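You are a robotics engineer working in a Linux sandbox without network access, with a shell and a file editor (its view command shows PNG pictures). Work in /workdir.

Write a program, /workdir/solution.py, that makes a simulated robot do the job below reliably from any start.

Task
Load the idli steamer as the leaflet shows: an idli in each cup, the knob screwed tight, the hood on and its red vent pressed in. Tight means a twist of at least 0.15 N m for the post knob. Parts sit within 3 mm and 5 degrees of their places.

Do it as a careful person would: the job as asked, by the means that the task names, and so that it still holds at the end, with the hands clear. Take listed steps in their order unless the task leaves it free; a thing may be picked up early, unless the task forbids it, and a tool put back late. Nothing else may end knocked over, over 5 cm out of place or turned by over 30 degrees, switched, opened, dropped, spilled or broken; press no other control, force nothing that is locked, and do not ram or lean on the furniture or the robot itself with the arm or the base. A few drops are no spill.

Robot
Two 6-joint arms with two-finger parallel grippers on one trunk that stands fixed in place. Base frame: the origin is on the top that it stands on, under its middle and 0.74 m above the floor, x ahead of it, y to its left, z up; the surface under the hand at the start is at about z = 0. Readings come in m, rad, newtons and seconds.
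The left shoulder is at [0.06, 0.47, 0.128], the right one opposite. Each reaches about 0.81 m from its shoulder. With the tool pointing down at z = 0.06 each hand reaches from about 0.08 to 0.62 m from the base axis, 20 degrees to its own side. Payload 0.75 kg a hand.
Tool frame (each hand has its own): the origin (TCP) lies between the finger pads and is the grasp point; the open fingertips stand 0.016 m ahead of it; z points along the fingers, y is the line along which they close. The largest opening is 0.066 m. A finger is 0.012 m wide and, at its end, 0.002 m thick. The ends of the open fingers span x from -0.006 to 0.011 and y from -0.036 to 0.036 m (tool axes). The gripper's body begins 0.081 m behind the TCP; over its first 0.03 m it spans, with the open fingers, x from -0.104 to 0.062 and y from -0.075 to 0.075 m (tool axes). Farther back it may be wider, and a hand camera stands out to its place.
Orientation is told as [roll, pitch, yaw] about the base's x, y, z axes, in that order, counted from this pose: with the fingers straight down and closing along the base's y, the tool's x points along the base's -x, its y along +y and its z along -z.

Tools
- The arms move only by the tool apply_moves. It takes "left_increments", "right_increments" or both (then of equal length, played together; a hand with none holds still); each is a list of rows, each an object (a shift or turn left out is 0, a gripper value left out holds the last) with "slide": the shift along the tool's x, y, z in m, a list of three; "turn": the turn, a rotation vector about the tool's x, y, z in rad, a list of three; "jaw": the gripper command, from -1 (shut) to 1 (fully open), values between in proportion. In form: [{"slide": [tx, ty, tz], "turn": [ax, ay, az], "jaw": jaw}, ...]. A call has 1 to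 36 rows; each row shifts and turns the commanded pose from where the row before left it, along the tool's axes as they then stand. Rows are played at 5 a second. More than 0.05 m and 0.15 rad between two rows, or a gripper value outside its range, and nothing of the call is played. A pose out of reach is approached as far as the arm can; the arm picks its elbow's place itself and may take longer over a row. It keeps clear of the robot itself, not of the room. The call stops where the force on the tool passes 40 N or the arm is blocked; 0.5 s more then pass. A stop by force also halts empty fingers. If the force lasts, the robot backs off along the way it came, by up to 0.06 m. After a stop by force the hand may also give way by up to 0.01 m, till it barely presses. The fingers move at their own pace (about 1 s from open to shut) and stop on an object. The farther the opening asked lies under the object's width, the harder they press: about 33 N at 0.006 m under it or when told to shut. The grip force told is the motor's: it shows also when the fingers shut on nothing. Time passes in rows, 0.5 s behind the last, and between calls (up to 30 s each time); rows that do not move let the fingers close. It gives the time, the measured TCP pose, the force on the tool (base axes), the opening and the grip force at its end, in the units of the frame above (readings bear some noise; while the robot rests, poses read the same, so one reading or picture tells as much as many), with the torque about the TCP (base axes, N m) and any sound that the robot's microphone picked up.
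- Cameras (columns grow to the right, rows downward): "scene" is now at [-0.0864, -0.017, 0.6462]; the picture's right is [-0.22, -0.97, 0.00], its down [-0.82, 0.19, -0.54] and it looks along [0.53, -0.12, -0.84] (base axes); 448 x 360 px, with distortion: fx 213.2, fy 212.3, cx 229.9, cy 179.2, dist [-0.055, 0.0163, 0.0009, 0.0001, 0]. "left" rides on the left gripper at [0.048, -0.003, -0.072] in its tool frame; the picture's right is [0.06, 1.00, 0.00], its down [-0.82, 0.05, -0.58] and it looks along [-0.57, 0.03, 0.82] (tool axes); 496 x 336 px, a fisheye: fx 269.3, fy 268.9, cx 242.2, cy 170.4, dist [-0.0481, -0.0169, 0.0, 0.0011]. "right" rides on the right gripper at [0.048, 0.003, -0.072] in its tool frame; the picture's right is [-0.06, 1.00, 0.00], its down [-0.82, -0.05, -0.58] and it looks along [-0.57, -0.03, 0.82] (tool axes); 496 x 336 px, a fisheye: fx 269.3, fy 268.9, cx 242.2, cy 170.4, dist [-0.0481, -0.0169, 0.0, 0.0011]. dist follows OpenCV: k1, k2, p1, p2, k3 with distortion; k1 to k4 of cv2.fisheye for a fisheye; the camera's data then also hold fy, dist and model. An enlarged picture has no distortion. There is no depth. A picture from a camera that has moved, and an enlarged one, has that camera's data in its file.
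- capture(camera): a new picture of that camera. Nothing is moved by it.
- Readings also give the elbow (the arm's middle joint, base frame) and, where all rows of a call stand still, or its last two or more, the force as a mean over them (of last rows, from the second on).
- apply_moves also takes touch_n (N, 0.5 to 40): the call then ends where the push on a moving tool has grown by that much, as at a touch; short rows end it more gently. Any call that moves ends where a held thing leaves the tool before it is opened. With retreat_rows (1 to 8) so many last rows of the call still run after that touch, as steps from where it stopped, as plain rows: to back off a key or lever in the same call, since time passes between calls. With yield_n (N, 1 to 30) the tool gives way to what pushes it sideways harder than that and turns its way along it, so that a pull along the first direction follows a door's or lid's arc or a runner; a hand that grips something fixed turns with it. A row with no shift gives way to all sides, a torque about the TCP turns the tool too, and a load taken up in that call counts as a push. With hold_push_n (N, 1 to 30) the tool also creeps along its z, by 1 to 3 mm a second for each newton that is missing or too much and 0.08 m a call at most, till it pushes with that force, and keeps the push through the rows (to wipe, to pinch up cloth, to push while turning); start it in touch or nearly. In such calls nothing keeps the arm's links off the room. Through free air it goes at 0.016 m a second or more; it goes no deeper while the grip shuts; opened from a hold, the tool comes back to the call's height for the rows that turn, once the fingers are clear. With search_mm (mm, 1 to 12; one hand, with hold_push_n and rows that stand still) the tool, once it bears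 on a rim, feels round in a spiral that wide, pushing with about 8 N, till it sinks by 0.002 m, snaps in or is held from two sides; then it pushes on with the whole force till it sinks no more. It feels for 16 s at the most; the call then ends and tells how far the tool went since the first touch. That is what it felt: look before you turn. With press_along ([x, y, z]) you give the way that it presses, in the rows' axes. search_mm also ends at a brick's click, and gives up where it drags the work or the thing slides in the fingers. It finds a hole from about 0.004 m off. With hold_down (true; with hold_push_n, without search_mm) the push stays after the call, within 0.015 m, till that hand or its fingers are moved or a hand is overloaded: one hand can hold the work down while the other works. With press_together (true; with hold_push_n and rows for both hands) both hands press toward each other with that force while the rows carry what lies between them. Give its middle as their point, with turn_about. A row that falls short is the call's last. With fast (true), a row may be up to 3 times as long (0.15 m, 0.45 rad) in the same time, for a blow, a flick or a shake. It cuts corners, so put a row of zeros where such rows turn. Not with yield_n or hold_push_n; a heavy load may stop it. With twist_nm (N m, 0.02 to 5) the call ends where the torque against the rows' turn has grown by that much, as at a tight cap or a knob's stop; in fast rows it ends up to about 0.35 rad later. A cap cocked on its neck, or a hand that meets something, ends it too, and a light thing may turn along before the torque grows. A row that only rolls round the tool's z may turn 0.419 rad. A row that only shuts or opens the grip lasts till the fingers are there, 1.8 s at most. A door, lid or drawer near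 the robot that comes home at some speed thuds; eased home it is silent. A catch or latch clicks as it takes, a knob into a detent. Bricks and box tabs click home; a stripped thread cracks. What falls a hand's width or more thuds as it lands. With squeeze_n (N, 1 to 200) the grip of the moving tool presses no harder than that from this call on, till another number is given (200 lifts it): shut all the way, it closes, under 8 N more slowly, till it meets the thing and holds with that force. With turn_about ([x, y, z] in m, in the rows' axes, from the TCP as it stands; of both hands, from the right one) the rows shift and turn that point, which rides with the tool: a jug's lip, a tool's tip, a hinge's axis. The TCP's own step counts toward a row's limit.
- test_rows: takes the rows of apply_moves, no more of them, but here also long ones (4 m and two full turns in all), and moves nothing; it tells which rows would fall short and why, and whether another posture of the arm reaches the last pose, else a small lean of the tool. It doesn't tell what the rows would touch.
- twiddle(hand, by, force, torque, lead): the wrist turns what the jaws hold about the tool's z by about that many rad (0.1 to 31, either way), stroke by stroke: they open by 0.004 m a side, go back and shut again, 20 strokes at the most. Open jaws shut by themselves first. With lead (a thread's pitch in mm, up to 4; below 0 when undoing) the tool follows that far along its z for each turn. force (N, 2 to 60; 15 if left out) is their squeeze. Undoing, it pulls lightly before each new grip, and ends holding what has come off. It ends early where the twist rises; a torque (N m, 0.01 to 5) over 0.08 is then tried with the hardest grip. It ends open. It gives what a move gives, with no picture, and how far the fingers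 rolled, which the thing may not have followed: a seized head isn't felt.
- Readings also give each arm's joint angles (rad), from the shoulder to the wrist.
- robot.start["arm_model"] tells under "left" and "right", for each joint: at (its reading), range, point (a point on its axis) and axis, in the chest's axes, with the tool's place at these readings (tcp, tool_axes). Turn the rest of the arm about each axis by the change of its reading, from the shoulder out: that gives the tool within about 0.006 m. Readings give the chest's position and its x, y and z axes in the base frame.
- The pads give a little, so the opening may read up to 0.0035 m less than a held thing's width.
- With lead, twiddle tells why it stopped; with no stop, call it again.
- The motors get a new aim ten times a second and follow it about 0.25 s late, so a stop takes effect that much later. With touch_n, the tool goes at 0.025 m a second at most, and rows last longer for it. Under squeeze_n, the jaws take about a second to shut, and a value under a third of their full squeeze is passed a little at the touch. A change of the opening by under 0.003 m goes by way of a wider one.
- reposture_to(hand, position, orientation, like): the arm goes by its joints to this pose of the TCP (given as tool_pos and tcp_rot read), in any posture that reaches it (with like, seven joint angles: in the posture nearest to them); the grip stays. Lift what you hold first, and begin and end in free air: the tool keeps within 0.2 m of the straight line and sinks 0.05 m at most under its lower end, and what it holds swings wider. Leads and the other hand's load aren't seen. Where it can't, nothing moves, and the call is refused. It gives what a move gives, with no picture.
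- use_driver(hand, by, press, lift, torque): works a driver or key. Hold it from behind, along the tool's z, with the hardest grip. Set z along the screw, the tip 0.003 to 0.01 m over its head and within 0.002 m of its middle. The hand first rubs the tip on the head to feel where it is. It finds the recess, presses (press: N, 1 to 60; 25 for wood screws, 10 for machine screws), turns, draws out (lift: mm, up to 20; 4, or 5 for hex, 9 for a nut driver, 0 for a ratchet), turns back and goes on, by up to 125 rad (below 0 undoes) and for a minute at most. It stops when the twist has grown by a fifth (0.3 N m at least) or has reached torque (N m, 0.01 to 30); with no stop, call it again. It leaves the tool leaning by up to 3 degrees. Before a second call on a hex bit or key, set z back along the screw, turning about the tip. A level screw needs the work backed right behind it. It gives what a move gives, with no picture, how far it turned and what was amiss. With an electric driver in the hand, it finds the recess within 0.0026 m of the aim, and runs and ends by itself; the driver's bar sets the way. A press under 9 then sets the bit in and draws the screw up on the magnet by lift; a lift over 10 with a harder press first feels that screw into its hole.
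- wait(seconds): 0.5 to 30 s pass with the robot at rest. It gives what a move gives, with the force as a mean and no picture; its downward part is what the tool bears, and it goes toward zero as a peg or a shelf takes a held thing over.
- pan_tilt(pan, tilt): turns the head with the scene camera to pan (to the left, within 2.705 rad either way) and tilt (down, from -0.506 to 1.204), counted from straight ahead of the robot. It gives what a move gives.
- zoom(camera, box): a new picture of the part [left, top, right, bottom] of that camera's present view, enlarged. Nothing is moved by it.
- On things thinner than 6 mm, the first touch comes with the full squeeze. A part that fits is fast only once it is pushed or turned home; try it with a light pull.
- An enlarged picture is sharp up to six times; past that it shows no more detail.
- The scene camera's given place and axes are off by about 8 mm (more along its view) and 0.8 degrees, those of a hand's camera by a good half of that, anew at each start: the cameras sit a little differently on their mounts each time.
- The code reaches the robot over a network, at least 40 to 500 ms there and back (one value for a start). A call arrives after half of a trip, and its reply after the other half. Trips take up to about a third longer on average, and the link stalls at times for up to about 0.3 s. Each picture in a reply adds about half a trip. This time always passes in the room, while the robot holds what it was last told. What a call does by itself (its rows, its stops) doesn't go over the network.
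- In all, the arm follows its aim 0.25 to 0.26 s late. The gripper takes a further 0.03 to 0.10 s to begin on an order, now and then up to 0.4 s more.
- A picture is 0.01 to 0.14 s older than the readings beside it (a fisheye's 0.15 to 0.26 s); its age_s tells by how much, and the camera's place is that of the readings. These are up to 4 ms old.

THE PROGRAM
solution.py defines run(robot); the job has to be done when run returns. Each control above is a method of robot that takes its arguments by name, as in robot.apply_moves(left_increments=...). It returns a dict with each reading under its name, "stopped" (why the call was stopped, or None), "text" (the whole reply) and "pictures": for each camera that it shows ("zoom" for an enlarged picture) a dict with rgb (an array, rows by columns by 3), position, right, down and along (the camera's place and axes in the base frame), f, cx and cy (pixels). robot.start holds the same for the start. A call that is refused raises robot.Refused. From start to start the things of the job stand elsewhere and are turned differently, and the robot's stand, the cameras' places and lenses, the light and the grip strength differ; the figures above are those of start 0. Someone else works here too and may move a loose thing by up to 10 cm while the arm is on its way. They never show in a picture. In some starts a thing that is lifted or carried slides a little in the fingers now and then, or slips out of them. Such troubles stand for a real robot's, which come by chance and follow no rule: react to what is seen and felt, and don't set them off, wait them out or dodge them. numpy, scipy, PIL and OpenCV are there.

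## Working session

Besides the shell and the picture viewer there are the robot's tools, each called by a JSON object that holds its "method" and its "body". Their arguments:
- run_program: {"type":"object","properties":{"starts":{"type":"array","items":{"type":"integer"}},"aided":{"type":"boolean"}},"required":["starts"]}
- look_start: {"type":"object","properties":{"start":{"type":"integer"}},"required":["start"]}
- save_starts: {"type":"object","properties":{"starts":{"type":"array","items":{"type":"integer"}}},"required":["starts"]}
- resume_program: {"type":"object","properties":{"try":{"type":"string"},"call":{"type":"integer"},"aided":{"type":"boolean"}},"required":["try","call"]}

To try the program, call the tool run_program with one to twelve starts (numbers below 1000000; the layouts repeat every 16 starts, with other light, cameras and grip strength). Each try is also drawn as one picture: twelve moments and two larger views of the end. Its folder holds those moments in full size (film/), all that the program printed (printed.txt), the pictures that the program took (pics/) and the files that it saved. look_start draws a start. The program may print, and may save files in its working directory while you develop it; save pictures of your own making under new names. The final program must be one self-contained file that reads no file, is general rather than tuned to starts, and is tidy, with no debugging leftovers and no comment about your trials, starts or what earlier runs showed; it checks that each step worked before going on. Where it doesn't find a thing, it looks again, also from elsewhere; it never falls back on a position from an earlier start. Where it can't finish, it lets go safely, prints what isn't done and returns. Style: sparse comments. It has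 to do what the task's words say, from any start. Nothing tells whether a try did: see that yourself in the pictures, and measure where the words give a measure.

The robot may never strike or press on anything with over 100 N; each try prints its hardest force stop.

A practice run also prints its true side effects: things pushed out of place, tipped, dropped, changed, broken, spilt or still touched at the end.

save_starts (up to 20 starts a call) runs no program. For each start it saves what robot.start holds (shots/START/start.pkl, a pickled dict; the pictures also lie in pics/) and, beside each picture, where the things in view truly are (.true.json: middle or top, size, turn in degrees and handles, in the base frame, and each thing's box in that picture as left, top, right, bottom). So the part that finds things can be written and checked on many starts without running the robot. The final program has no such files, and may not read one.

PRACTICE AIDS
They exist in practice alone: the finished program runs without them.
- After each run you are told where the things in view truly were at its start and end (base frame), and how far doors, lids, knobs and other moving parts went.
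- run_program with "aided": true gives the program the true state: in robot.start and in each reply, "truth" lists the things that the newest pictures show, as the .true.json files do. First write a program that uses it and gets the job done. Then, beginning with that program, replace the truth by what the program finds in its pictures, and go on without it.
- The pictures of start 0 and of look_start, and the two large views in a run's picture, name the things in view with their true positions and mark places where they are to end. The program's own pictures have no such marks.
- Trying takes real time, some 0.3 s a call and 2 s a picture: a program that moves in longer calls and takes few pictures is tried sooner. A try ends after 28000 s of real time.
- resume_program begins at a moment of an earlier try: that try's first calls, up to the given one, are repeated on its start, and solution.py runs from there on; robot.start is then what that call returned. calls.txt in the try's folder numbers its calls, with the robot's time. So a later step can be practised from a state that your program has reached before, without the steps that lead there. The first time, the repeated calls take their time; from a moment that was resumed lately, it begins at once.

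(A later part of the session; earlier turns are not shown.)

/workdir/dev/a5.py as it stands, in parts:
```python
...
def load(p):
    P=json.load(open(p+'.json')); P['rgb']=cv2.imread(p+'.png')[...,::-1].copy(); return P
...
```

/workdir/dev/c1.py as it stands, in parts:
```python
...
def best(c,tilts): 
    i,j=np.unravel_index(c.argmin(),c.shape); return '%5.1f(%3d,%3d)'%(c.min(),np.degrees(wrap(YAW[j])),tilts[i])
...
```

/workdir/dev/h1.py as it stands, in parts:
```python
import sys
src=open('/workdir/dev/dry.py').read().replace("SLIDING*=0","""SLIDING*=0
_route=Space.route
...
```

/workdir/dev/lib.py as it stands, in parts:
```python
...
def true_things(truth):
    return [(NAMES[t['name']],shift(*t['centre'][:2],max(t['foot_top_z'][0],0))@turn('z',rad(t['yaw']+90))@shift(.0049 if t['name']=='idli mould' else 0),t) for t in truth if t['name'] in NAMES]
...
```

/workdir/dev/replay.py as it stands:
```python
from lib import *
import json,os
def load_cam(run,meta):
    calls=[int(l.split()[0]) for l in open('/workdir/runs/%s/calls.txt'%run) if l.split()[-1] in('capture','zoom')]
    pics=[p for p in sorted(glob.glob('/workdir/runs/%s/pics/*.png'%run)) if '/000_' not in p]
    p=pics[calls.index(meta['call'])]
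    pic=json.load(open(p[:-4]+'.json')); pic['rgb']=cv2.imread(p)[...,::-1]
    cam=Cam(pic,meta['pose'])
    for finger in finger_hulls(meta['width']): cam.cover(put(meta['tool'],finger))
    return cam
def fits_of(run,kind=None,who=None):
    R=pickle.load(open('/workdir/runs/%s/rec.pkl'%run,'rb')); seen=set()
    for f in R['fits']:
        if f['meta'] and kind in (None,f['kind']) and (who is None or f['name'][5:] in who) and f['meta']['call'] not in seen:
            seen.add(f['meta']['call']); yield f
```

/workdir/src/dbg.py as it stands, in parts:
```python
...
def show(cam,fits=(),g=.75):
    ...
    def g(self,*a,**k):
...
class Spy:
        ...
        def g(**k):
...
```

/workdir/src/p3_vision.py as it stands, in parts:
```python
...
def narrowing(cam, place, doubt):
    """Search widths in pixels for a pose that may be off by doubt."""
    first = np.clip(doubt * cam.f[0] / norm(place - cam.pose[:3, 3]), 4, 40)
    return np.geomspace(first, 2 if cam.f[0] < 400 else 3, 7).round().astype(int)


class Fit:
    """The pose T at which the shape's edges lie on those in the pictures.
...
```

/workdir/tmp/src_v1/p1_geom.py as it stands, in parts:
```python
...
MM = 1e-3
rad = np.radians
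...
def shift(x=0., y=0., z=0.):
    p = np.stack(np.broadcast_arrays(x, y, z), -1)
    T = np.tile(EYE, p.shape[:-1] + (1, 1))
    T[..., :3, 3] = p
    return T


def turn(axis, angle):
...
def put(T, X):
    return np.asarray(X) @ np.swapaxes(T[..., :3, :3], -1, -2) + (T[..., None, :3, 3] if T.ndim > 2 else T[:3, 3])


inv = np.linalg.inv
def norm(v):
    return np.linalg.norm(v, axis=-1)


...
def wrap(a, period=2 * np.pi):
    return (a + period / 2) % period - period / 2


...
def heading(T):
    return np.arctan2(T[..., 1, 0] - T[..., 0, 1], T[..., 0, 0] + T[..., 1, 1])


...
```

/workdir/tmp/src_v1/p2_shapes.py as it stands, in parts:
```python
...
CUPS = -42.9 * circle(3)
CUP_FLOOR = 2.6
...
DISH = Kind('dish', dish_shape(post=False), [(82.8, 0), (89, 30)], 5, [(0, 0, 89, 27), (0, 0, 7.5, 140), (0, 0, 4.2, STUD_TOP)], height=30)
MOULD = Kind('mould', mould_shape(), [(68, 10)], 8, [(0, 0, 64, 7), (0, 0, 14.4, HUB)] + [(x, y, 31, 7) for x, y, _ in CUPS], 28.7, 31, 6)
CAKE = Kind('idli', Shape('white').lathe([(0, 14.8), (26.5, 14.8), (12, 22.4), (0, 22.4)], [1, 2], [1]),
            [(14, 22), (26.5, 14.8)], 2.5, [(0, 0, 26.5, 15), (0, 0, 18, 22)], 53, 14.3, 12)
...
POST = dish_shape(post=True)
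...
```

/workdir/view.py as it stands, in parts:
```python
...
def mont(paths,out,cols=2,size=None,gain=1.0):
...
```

```bash
cd /workdir && cat > dev/i2.py <<'E'
import pickle,glob,numpy as np,sys
sys.path[:0]=['/workdir']
from view import mont
L=[]
for run in sorted(glob.glob('/workdir/runs/013*/rec.pkl')):
    R=pickle.load(open(run,'rb')); best={}
    for f in R['fits']:
        if f['meta'] and f['kind']=='mould' and 'sight' in f['name']:
            key=f['meta']['call']
            if key not in best or f['share']>best[key]['share']: best[key]=f
    L+=[(f['share'],run[:-7]+'fits/'+f['name']+'.jpg') for f in best.values()]
L.sort(); print(L[:9]); mont([p for _,p in L[:9]],'tmp/v.png',3,450)
E
python3 dev/i2.py
```

```text
[(np.float64(0.3657142857142857), '/workdir/runs/013_start36/fits/f119_sight.jpg'), (np.float64(0.4175824175824176), '/workdir/runs/013_start36/fits/f087_sight.jpg'), (np.float64(0.4461538461538462), '/workdir/runs/013_start36/fits/f074_sight.jpg'), (np.float64(0.5354330708661418), '/workdir/runs/013_start32/fits/f054_sight.jpg'), (np.float64(0.5396825396825397), '/workdir/runs/013_start43/fits/f091_sight.jpg'), (np.float64(0.562962962962963), '/workdir/runs/013_start36/fits/f041_sight.jpg'), (np.float64(0.5655172413793104), '/workdir/runs/013_start32/fits/f047_sight.jpg'), (np.float64(0.5737704918032787), '/workdir/runs/013_start36/fits/f111_sight.jpg'), (np.float64(0.5967741935483871), '/workdir/runs/013_start32/fits/f062_sight.jpg')]
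```

View /workdir/tmp/v.png

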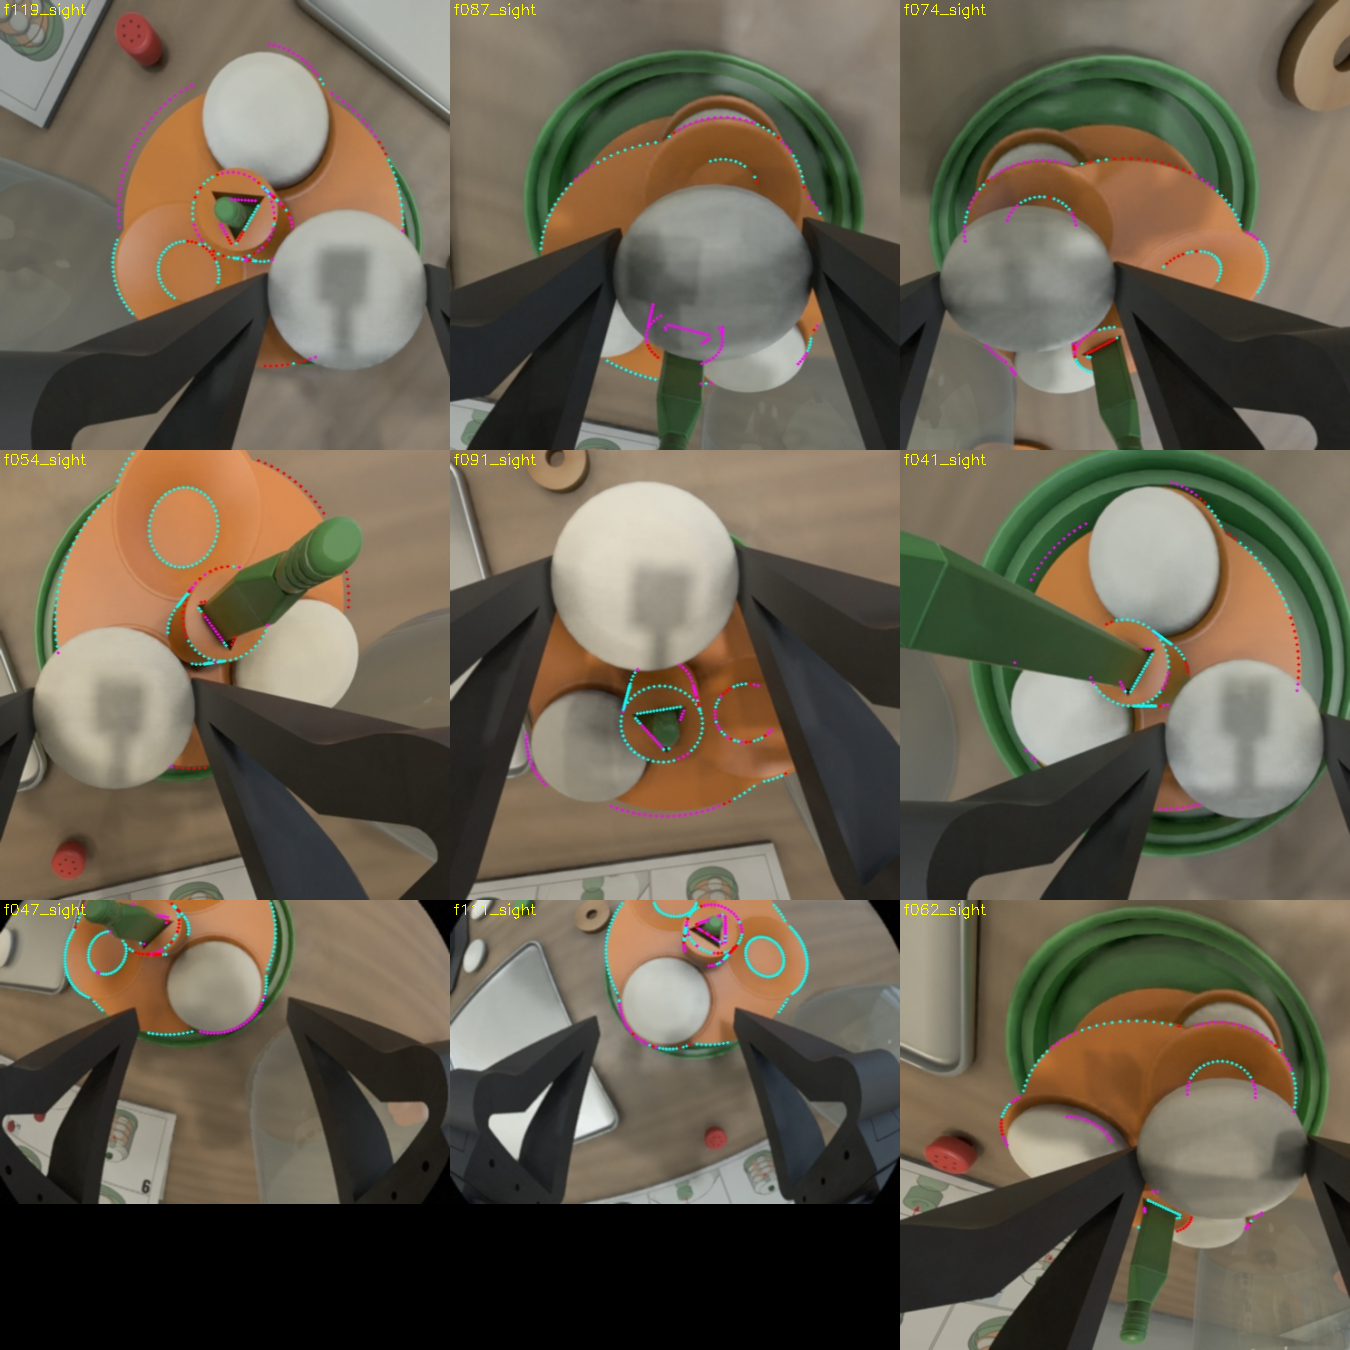

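```bash
cd /workdir && cat > dev/i3.py <<'E'
import sys; sys.path[:0]=['/workdir/dev']
from replay import *
rows=[]
for run in ('013_start32','013_start36','013_start43'):
    R=pickle.load(open('/workdir/runs/%s/rec.pkl'%run,'rb')); calls={c['call']:c for c in R['calls']}; truth=dict(R['truth'])
    for f in fits_of(run,'mould',('sight',)):
        if f['T'][2,3]<.012: continue
        cam=load_cam(run,f['meta']); tr=truth[f['meta']['call']]
        G=f['guess']; TT=true_things(tr)
        m=min([x for x in TT if x[0] is MOULD],key=lambda x:abs(x[1][2,3]-G[2,3])+norm(x[1][:2,3]-G[:2,3]))
        others=[(DISH.shape,shift(*G[:2,3])@turn('z',heading(G)))]
        for k,T,t in TT:
            if k is CAKE and T[2,3]>G[2,3]-.002 and T[2,3]<G[2,3]+.01:
                c=min([put(G,(c+[0,0,CUP_FLOOR])*MM) for c in CUPS],key=lambda c:norm(c-T[:3,3])); others.append((CAKE.shape,shift(*c)))
        held=[g for g in R['fits'] if g['kind']=='idli' and 'load' in g['name'] and g['meta']['call']==f['meta']['call']-1]
        if held: others.append((CAKE.shape,held[-1]['T']))
        out=[]
        for pr in ((.008,.008,.002,.005,.005,.1),(.008,.008,.006,.03,.03,.1)):
            fit=Fit([cam],MOULD.shape,G,narrowing(cam,G[:3,3]+MOULD.middle,.006),pr,others,shift(*MOULD.middle))
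            out.append('%.2f %s %s'%(fit.share,((fit.T-G)[:3,3]*1000).round(1),np.degrees(fit.T[:2,2]).round(1)))
        if f['share']<.8: print(run[-2:],f['name'][:4],'held' if held else '    ','%.2f'%f['share'],'|',' | '.join(out),'true tilt',m[2]['tilt'])
E
python3 dev/i3.py
```

```text
32 f030 held 0.77 | 0.77 [-1.8 -1.1 -1.2] [ 0.1 -0.1] | 0.70 [-2.  -1.1 -1.2] [ 0.8 -0.2] true tilt 1
32 f047      0.57 | 0.58 [-1.7 -1.7  0.6] [0.1 0.1] | 0.79 [-1.5 -1.5  0.4] [1.6 1.5] true tilt 3
32 f054 held 0.54 | 0.46 [ 0.4 -0.2  1.7] [0.3 0.3] | 0.74 [ 0.  -0.2  0.2] [1.4 1.6] true tilt 3
32 f062 held 0.60 | 0.61 [-0.9 -0.6  0.8] [ 0.1 -0. ] | 0.86 [-1.2 -0.6 -0.1] [ 1.6 -0.3] true tilt 1
32 f112      0.31 | 0.21 [-9.9  3.6 -1.3] [0. 0.] | 0.25 [-0.6  3.5 -4.8] [-0.1 -0.1] true tilt 0
36 f017      0.75 | 0.74 [-1.1 -1.  -1.3] [ 0.2 -0. ] | 0.98 [-1.2 -1.  -1.5] [2.  1.4] true tilt 2
36 f032 held 0.76 | 0.76 [0.7 1.  0.8] [0.4 0.4] | 0.82 [0.6 1.  0.5] [0.7 0.8] true tilt 2
36 f041 held 0.56 | 0.56 [-1.   0.9 -0.6] [0.  0.2] | 0.88 [-2.7  1.1 -1.2] [ 2.5 -0.1] true tilt 1
36 f066      0.60 | 0.62 [-1.1 -0.8  1.3] [0.1 0.1] | 0.93 [-1.4 -1.   0.5] [1.7 2.7] true tilt 3
36 f074 held 0.45 | 0.33 [-0.7 -0.3  1.7] [ 0.3 -0.1] | 0.61 [-1.  -0.1 -0.1] [2.  1.6] true tilt 3
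36 f075      0.68 | 0.68 [-1.   0.4 -1.3] [0.3 0.1] | 0.91 [-1.2  0.3 -0.3] [ 1.9 -0.7] true tilt 1
36 f087 held 0.42 | 0.42 [-0.2  1.1 -0.1] [ 0.5 -0. ] | 0.49 [-0.4  1.2  0.9] [ 1.7 -0.4] true tilt 1
36 f111      0.57 | 0.58 [-0.2  1.2  2.2] [-0.2 -0.3] | 0.85 [-0.5  0.8  1.1] [ 1.  -3.9] true tilt 4
36 f119 held 0.37 | 0.34 [-1.9 -0.2 -0.3] [0.2 0.1] | 0.83 [-3.   0.1 -2. ] [ 2.9 -3.7] true tilt 4
36 f120      0.70 | 0.68 [-1.7 -0.3 -1.3] [-0.1 -0.3] | 0.94 [-1.8  0.2 -3. ] [ 0.8 -2.4] true tilt 3
36 f128 held 0.66 | 0.66 [ 2.  -1.3  0.5] [-0.1 -0.4] | 0.78 [ 2.1 -1.1  2.1] [-0.7 -1.8] true tilt 3
36 f146      0.67 | 0.55 [ 9.3 -2.3 -2.8] [ 0. -0.] | 0.54 [ 9.9 -2.3 -3.8] [0.1 0.5] true tilt 0
43 f015      0.77 | 0.77 [-0.7 -1.2  1. ] [0.2 0.2] | 0.97 [-0.7 -1.1  0.8] [1.3 1.5] true tilt 2
43 f022 held 0.79 | 0.79 [ 0.8 -0.4  0.4] [0.3 0.6] | 0.94 [ 0.5 -0.5 -0.4] [0.9 1.3] true tilt 2
43 f030 held 0.65 | 0.65 [-1.2  1.2  0.5] [ 0.2 -0.1] | 0.85 [-1.3  1.1  0.3] [ 1.  -0.3] true tilt 1
43 f047      0.72 | 0.73 [-0.6 -2.   0.4] [0.2 0.1] | 0.93 [-0.4 -1.4  0.1] [0.8 2.3] true tilt 2
43 f084      0.60 | 0.62 [-0.6  1.2  1.7] [-0.  -0.2] | 0.83 [-0.6  0.7  1. ] [ 1.8 -2.9] true tilt 4
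43 f091 held 0.54 | 0.49 [ 2.1 -2.4 -1.9] [-0.  -0.1] | 0.76 [-0.2 -0.2 -0.2] [ 2.  -2.9] true tilt 4
43 f092      0.71 | 0.69 [ 0.3 -1.1 -1.1] [-0.6 -0.1] | 0.81 [ 0.9 -0.5 -1.8] [-1.2 -1.2] true tilt 2
```

```bash
cd /workdir && cat > dev/i4.py <<'E'
import pickle,sys,numpy as np
for run in sys.argv[1:]:
    R=pickle.load(open('/workdir/runs/%s/rec.pkl'%run,'rb')); calls={c['call']:c for c in R['calls']}; last=None; print(run)
    for c,tr in R['truth']:
        d=[t for t in tr if t['name']=='steamer dish']; 
        if not d: continue
        d=d[0]; ms=sorted([t for t in tr if t['name']=='idli mould' and t['centre'][2]>.03 and t['centre'][2]<.13 and np.hypot(*np.subtract(t['centre'],d['centre'])[:2])<.012],key=lambda t:t['centre'][2])
        s=[int((t['yaw']-d['yaw']+60)%120-60) for t in ms]
        k=[t['yaw'] for t in tr if t['name']=='post knob']
        if s!=last and c in calls and (last is None or len(s)!=len(last) or max(abs(a-b) for a,b in zip(s,last))>1 or 'screw_knob' in calls[c]['who'] ):
            print(' ',c,'%.0f'%calls[c]['t'],d['yaw'],s,k,'/'.join(calls[c]['who'][-4:-1])); last=s
E
python3 dev/i4.py 013_start32 013_start36 012_start19 014_start32 | cut -c1-110 | head -90; python3 - <<'E'
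import pickle
R=pickle.load(open('/workdir/runs/013_start32/rec.pkl','rb')); 
for t in R['truth'][-1][1]:
    if t['name']!='idli': print(t)
E
```

```text
013_start32
  1 2 -95.0 [] [43.0] park/follow/play
  67 145 -95.0 [0] [43.0] slide/follow/play
  144 300 -95.0 [0, 0] [43.0] slide/follow/play
  226 445 -96.0 [0, 0, -5] [43.0] slide/follow/play
  314 610 -96.0 [0, -1, -5] [89.0] stroke/roll/play
  324 632 -96.0 [0, 0, -5] [140.0] stroke/roll/play
  356 705 -97.0 [0, -1, -5] [-65.0] stroke/press/play
  366 727 -98.0 [0, 0, -4] [-13.0] stroke/roll/play
  378 752 -98.0 [0, 0, -5] [41.0] stroke/roll/play
013_start36
  1 2 -90.0 [] [142.0] park/follow/play
  70 155 -90.0 [-1] [142.0] slide/follow/play
  92 195 -90.0 [3] [142.0] slide/follow/play
  210 420 -90.0 [2, 2] [142.0] slide/follow/play
  231 458 -90.0 [2, 0] [142.0] fill_cup/release/jaws
  336 649 -90.0 [2, 0, 0] [142.0] slide/follow/play
  429 809 -90.0 [1, 0, 0] [126.0] stroke/press/play
  469 900 -93.0 [2, 0, 0] [-35.0] stroke/roll/play
  470 901 -93.0 [1, 0, 0] [-35.0] stroke/press/play
  471 906 -94.0 [2, 1, 0] [177.0] stroke/roll/play
  481 925 -92.0 [2, 1, 1] [17.0] stroke/roll/play
  495 952 -89.0 [1, 0, 0] [69.0] stroke/roll/play
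  504 974 -89.0 [2, 0, 0] [127.0] stroke/roll/play
  505 975 -89.0 [2, 1, 0] [127.0] tighten/press/play
  506 983 -89.0 [2, 0, 0] [114.0] tighten/roll/play
012_start19
  2 285 -90.0 [0, 0, 0] [12.0] run/DEV/jaws
  58 423 -92.0 [-1, -1] [41.0] DEV/follow/play
  67 433 -118.0 [-1, -1, -2] [15.0] run/DEV/jaws
  72 447 -117.0 [0, 0, 0] [35.0] run/DEV/jaws
  73 455 -115.0 [0, -1] [-56.0] DEV/follow/play
  75 456 -116.0 [0, 0, 0] [-84.0] DEV/settle/play
014_start32
  387 769 -98.0 [0, 0, -5] [26.0] run/DEV/jaws
  475 896 -101.0 [-1, -2, -7] [-15.0] DEV/run/play
{'name': 'steamer dish', 'centre': [0.398, -0.226, 0.079], 'size': [0.178, 0.178, 0.157], 'yaw': -98.0, 'tilt': 0, 'foot_top_z': [0.0, 0.157]}
{'name': 'idli mould', 'centre': [0.393, -0.225, 0.041], 'size': [0.138, 0.135, 0.042], 'yaw': -98.0, 'tilt': 0, 'foot_top_z': [0.02, 0.062]}
{'name': 'idli mould', 'centre': [0.392, -0.226, 0.083], 'size': [0.138, 0.135, 0.042], 'yaw': -98.0, 'tilt': 0, 'foot_top_z': [0.062, 0.104]}
{'name': 'idli mould', 'centre': [0.392, -0.225, 0.125], 'size': [0.138, 0.135, 0.042], 'yaw': -103.0, 'tilt': 0, 'foot_top_z': [0.104, 0.146]}
{'name': 'steamer hood', 'centre': [0.398, -0.227, 0.11], 'size': [0.169, 0.169, 0.176], 'yaw': -100.0, 'tilt': 0, 'foot_top_z': [0.022, 0.198]}
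{'name': 'post knob', 'centre': [0.398, -0.226, 0.157], 'size': [0.029, 0.028, 0.022], 'yaw': 26.0, 'tilt': 0, 'foot_top_z': [0.146, 0.168]}
{'name': 'steam vent', 'centre': [0.398, -0.227, 0.2], 'size': [0.026, 0.026, 0.024], 'yaw': -25.0, 'tilt': 0, 'foot_top_z': [0.188, 0.212]}
```

```bash
cd /workdir && cat > dev/i5.py <<'E'
import sys; sys.path[:0]=['/workdir/dev']
from replay import *
ims=[]
for run in ('013_start32','013_start36','013_start43'):
    R=pickle.load(open('/workdir/runs/%s/rec.pkl'%run,'rb')); truth=dict(R['truth'])
    for f in fits_of(run,'post',('sight',)):
        cam=load_cam(run,f['meta']); tr=truth[f['meta']['call']]; TT=true_things(tr)
        d=[x for x in TT if x[0] is DISH][0]; G=f['T']
        others=[(k.shape,shift(*(G-d[1])[:3,3])@T) for k,T,t in TT if k in (MOULD,CAKE) and T[2,3]>.012]
        out=[]
        for y0 in (-6,0,6):
            fit=Fit([cam],POST,G@turn('z',rad(y0)),[4,3,2,2],(.002,.002,.002,.005,.005,.15),others)
            out.append('%.1f (%.2f sd %.1f)'%(np.degrees(wrap(heading(fit.T)-heading(d[1]),2*np.pi/3)),fit.share,np.degrees(inv(fit.information+np.eye(6))[5,5]**.5)))
        print(run[-2:],f['name'][:4],len(others),'believed %.1f'%np.degrees(wrap(heading(G)-heading(d[1]),2*np.pi/3)),out)
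        ims.append(show(cam,[fit],1))
mont(ims[:9],'tmp/v.png',3,496)
E
python3 dev/i5.py; dev/lg 013 32 "3[89][0-9].[0-9]  > stack_mould" 32
```

```text
32 f001 0 believed 1.0 ['-2.6 (0.98 sd 1.3)', '-2.3 (0.98 sd 1.3)', '-2.0 (0.98 sd 1.3)']
32 f034 4 believed 0.1 ['-2.5 (0.99 sd 1.7)', '-2.2 (0.99 sd 1.8)', '-1.5 (0.99 sd 1.7)']
32 f066 8 believed -5.7 ['-2.6 (0.96 sd 2.4)', '-2.4 (0.95 sd 2.6)', '-1.3 (0.97 sd 2.7)']
32 f114 12 believed -4.2 ['-10.1 (0.75 sd 57.2)', '-4.1 (0.71 sd 57.3)', '1.9 (0.73 sd 57.3)']
36 f001 0 believed 0.6 ['-0.8 (0.97 sd 1.2)', '-0.6 (0.98 sd 1.3)', '-0.5 (0.98 sd 1.3)']
36 f051 4 believed 2.4 ['-1.8 (0.97 sd 1.8)', '-0.8 (0.97 sd 1.7)', '-1.0 (0.97 sd 1.9)']
36 f096 8 believed 0.8 ['-7.3 (0.95 sd 2.8)', '0.4 (0.95 sd 2.8)', '-0.2 (0.95 sd 2.7)']
36 f148 12 believed -0.6 ['-6.6 (0.88 sd 57.2)', '-0.7 (0.89 sd 45.5)', '5.4 (0.89 sd 41.3)']
43 f001 0 believed -0.0 ['-0.1 (0.96 sd 1.2)', '0.1 (0.98 sd 1.2)', '0.3 (0.97 sd 1.2)']
43 f034 4 believed -1.9 ['-3.2 (0.99 sd 1.5)', '-1.8 (0.98 sd 1.7)', '-1.3 (0.98 sd 1.7)']
43 f071 8 believed 0.0 ['-3.2 (0.94 sd 1.9)', '0.5 (0.93 sd 2.5)', '2.5 (0.94 sd 2.6)']
 394.7  > stack_mould
 398.1    go right at [ 342.4 -233.   132.2] yaw 11 tilt 25 off [ 0.8 -1.4  0.4]
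 398.1    f065_sight orange share 0.96 n 93 at [ 398.2 -221.9   62.5] moved [ 8.8 -6.3 -0.6] lean 0.1 turned -5.5
 398.1    f066_sight green share 0.94 n 137 at [ 399.7 -221.2    0.4] moved [ 1.5  0.8 -0.3] lean 0.2 turned 0.0
 398.1   > take right mould[470. 122.   0.]  
 403.9    go right at [401.8  93.2  83.2] yaw 23 tilt 55 off [ 0.8 -1.5 -1.4]
 403.9    f067_sight orange share 0.97 n 174 at [470.6 122.9   0.5] moved [-3.6  2.   0.5] lean 0.2 turned 0.5
 421.3    look_at_load True middle in tool [ 0.1 -0.2  7.2] rot [-54.2   0.5] F [-0.6  0.8 -3.3] w 27.7
 428.8    go right at [ 394.3 -223.   207.3] yaw 19 tilt 54 off [-6.2 -2.2  5. ]
 428.8    look_at_load True middle in tool [ 0.2 -0.2  7.3] rot [-54.1   0.3] F [0.3 0.1 2.3] w 27.7
 440.1    aim off [-0.4  0.6 -0.1] [ 0.  -0.9  0.4] F [1.9 1.2 0.5] w 27.7
 442.3    lower to 145.0 off [-1.3 -1.6 -1.4] [-0.2  0.3  0.1] F [-1.   0.6  2. ] w 27.7
 445.2   lower to 102.2 off [-1.7  0.2  1.4] [ 0.1 -0.1  0.3] F [-5.  -3.5  6.9] w 27.7
 449.6   f072_sight orange share 0.99 n 172 at [ 398.4 -220.4  104.3] moved [-1.3  0.9  0.1] lean 0.0 turned 0.5
 449.6  snapshot 229
 449.6  > fill_cup
 449.6   > take right idli[ 342. -467.    0.]  
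 455.1    go right at [ 347.7 -467.7   76.1] yaw -3 tilt -5 off [1.8 6.6 1.5]
 455.1    f073_sight white share 0.49 n 68 at [ 364.9 -459.9    0.7] moved [1.3 1.7 0.7] lean 0.6 turned -0.0
 455.1    f074_sight white share 1.00 n 77 at [ 339.  -464.     5.7] moved [-3.3  3.5  5.7] lean 1.0 turned -0.0
 465.0    look_at_load True middle in tool [-0.2  0.  10.6] rot [ 6.5 -0.4] F [ 0.5  0.7 -3.5] w 51.8
 470.4    go right at [ 415.1 -265.5  166.8] yaw 80 tilt -6 off [ 1.  -2.4  0.6]
 470.4    look_at_load True middle in tool [-0.3  0.  10.6] rot [ 6.3 -0.6] F [-3.5 -2.1 -2. ] w 51.8
 470.4   f079_sight orange share 0.94 n 139 at [ 399.  -220.2  105.5] moved [0.5 0.2 1.3] lean 0.3 turned -0.6
 477.2   aim off [ 0.4 -0.5  0.2] [-0.1 -0.1  0.1] F [-1.1  0.3 -1.2] w 51.8
 480.9   f080_sight orange share 0.97 n 206 at [ 399.6 -220.2  105.6] moved [0.5 0.1 0.1] lean 0.7 turned 0.9
 480.9   f081_sight white share 0.99 n 79 at [ 414.4 -261.8  107.5] moved [-0.2 -1.  -0.8] lean 0.0 turned -0.0
 480.9  snapshot 247
 480.9  > fill_cup
 480.9   > take right idli[ 117. -230.    0.]  
 486.2    go right at [ 119.5 -219.6   75.4] yaw 78 tilt -10 off [ 1.5 -1.7  0.8]
 486.2    f082_sight white share 1.00 n 79 at [ 118.  -230.8    0.4] moved [0.5 0.8 0.4] lean 0.6 turned 0.0
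```

```bash
cd /workdir && python3 view.py 3 496 1.0 runs/013_start32/fits/f0{33,65,66}* runs/013_start32/fits/f11[34]* runs/013_start36/fits/f095*
```

```text
(no output)
```

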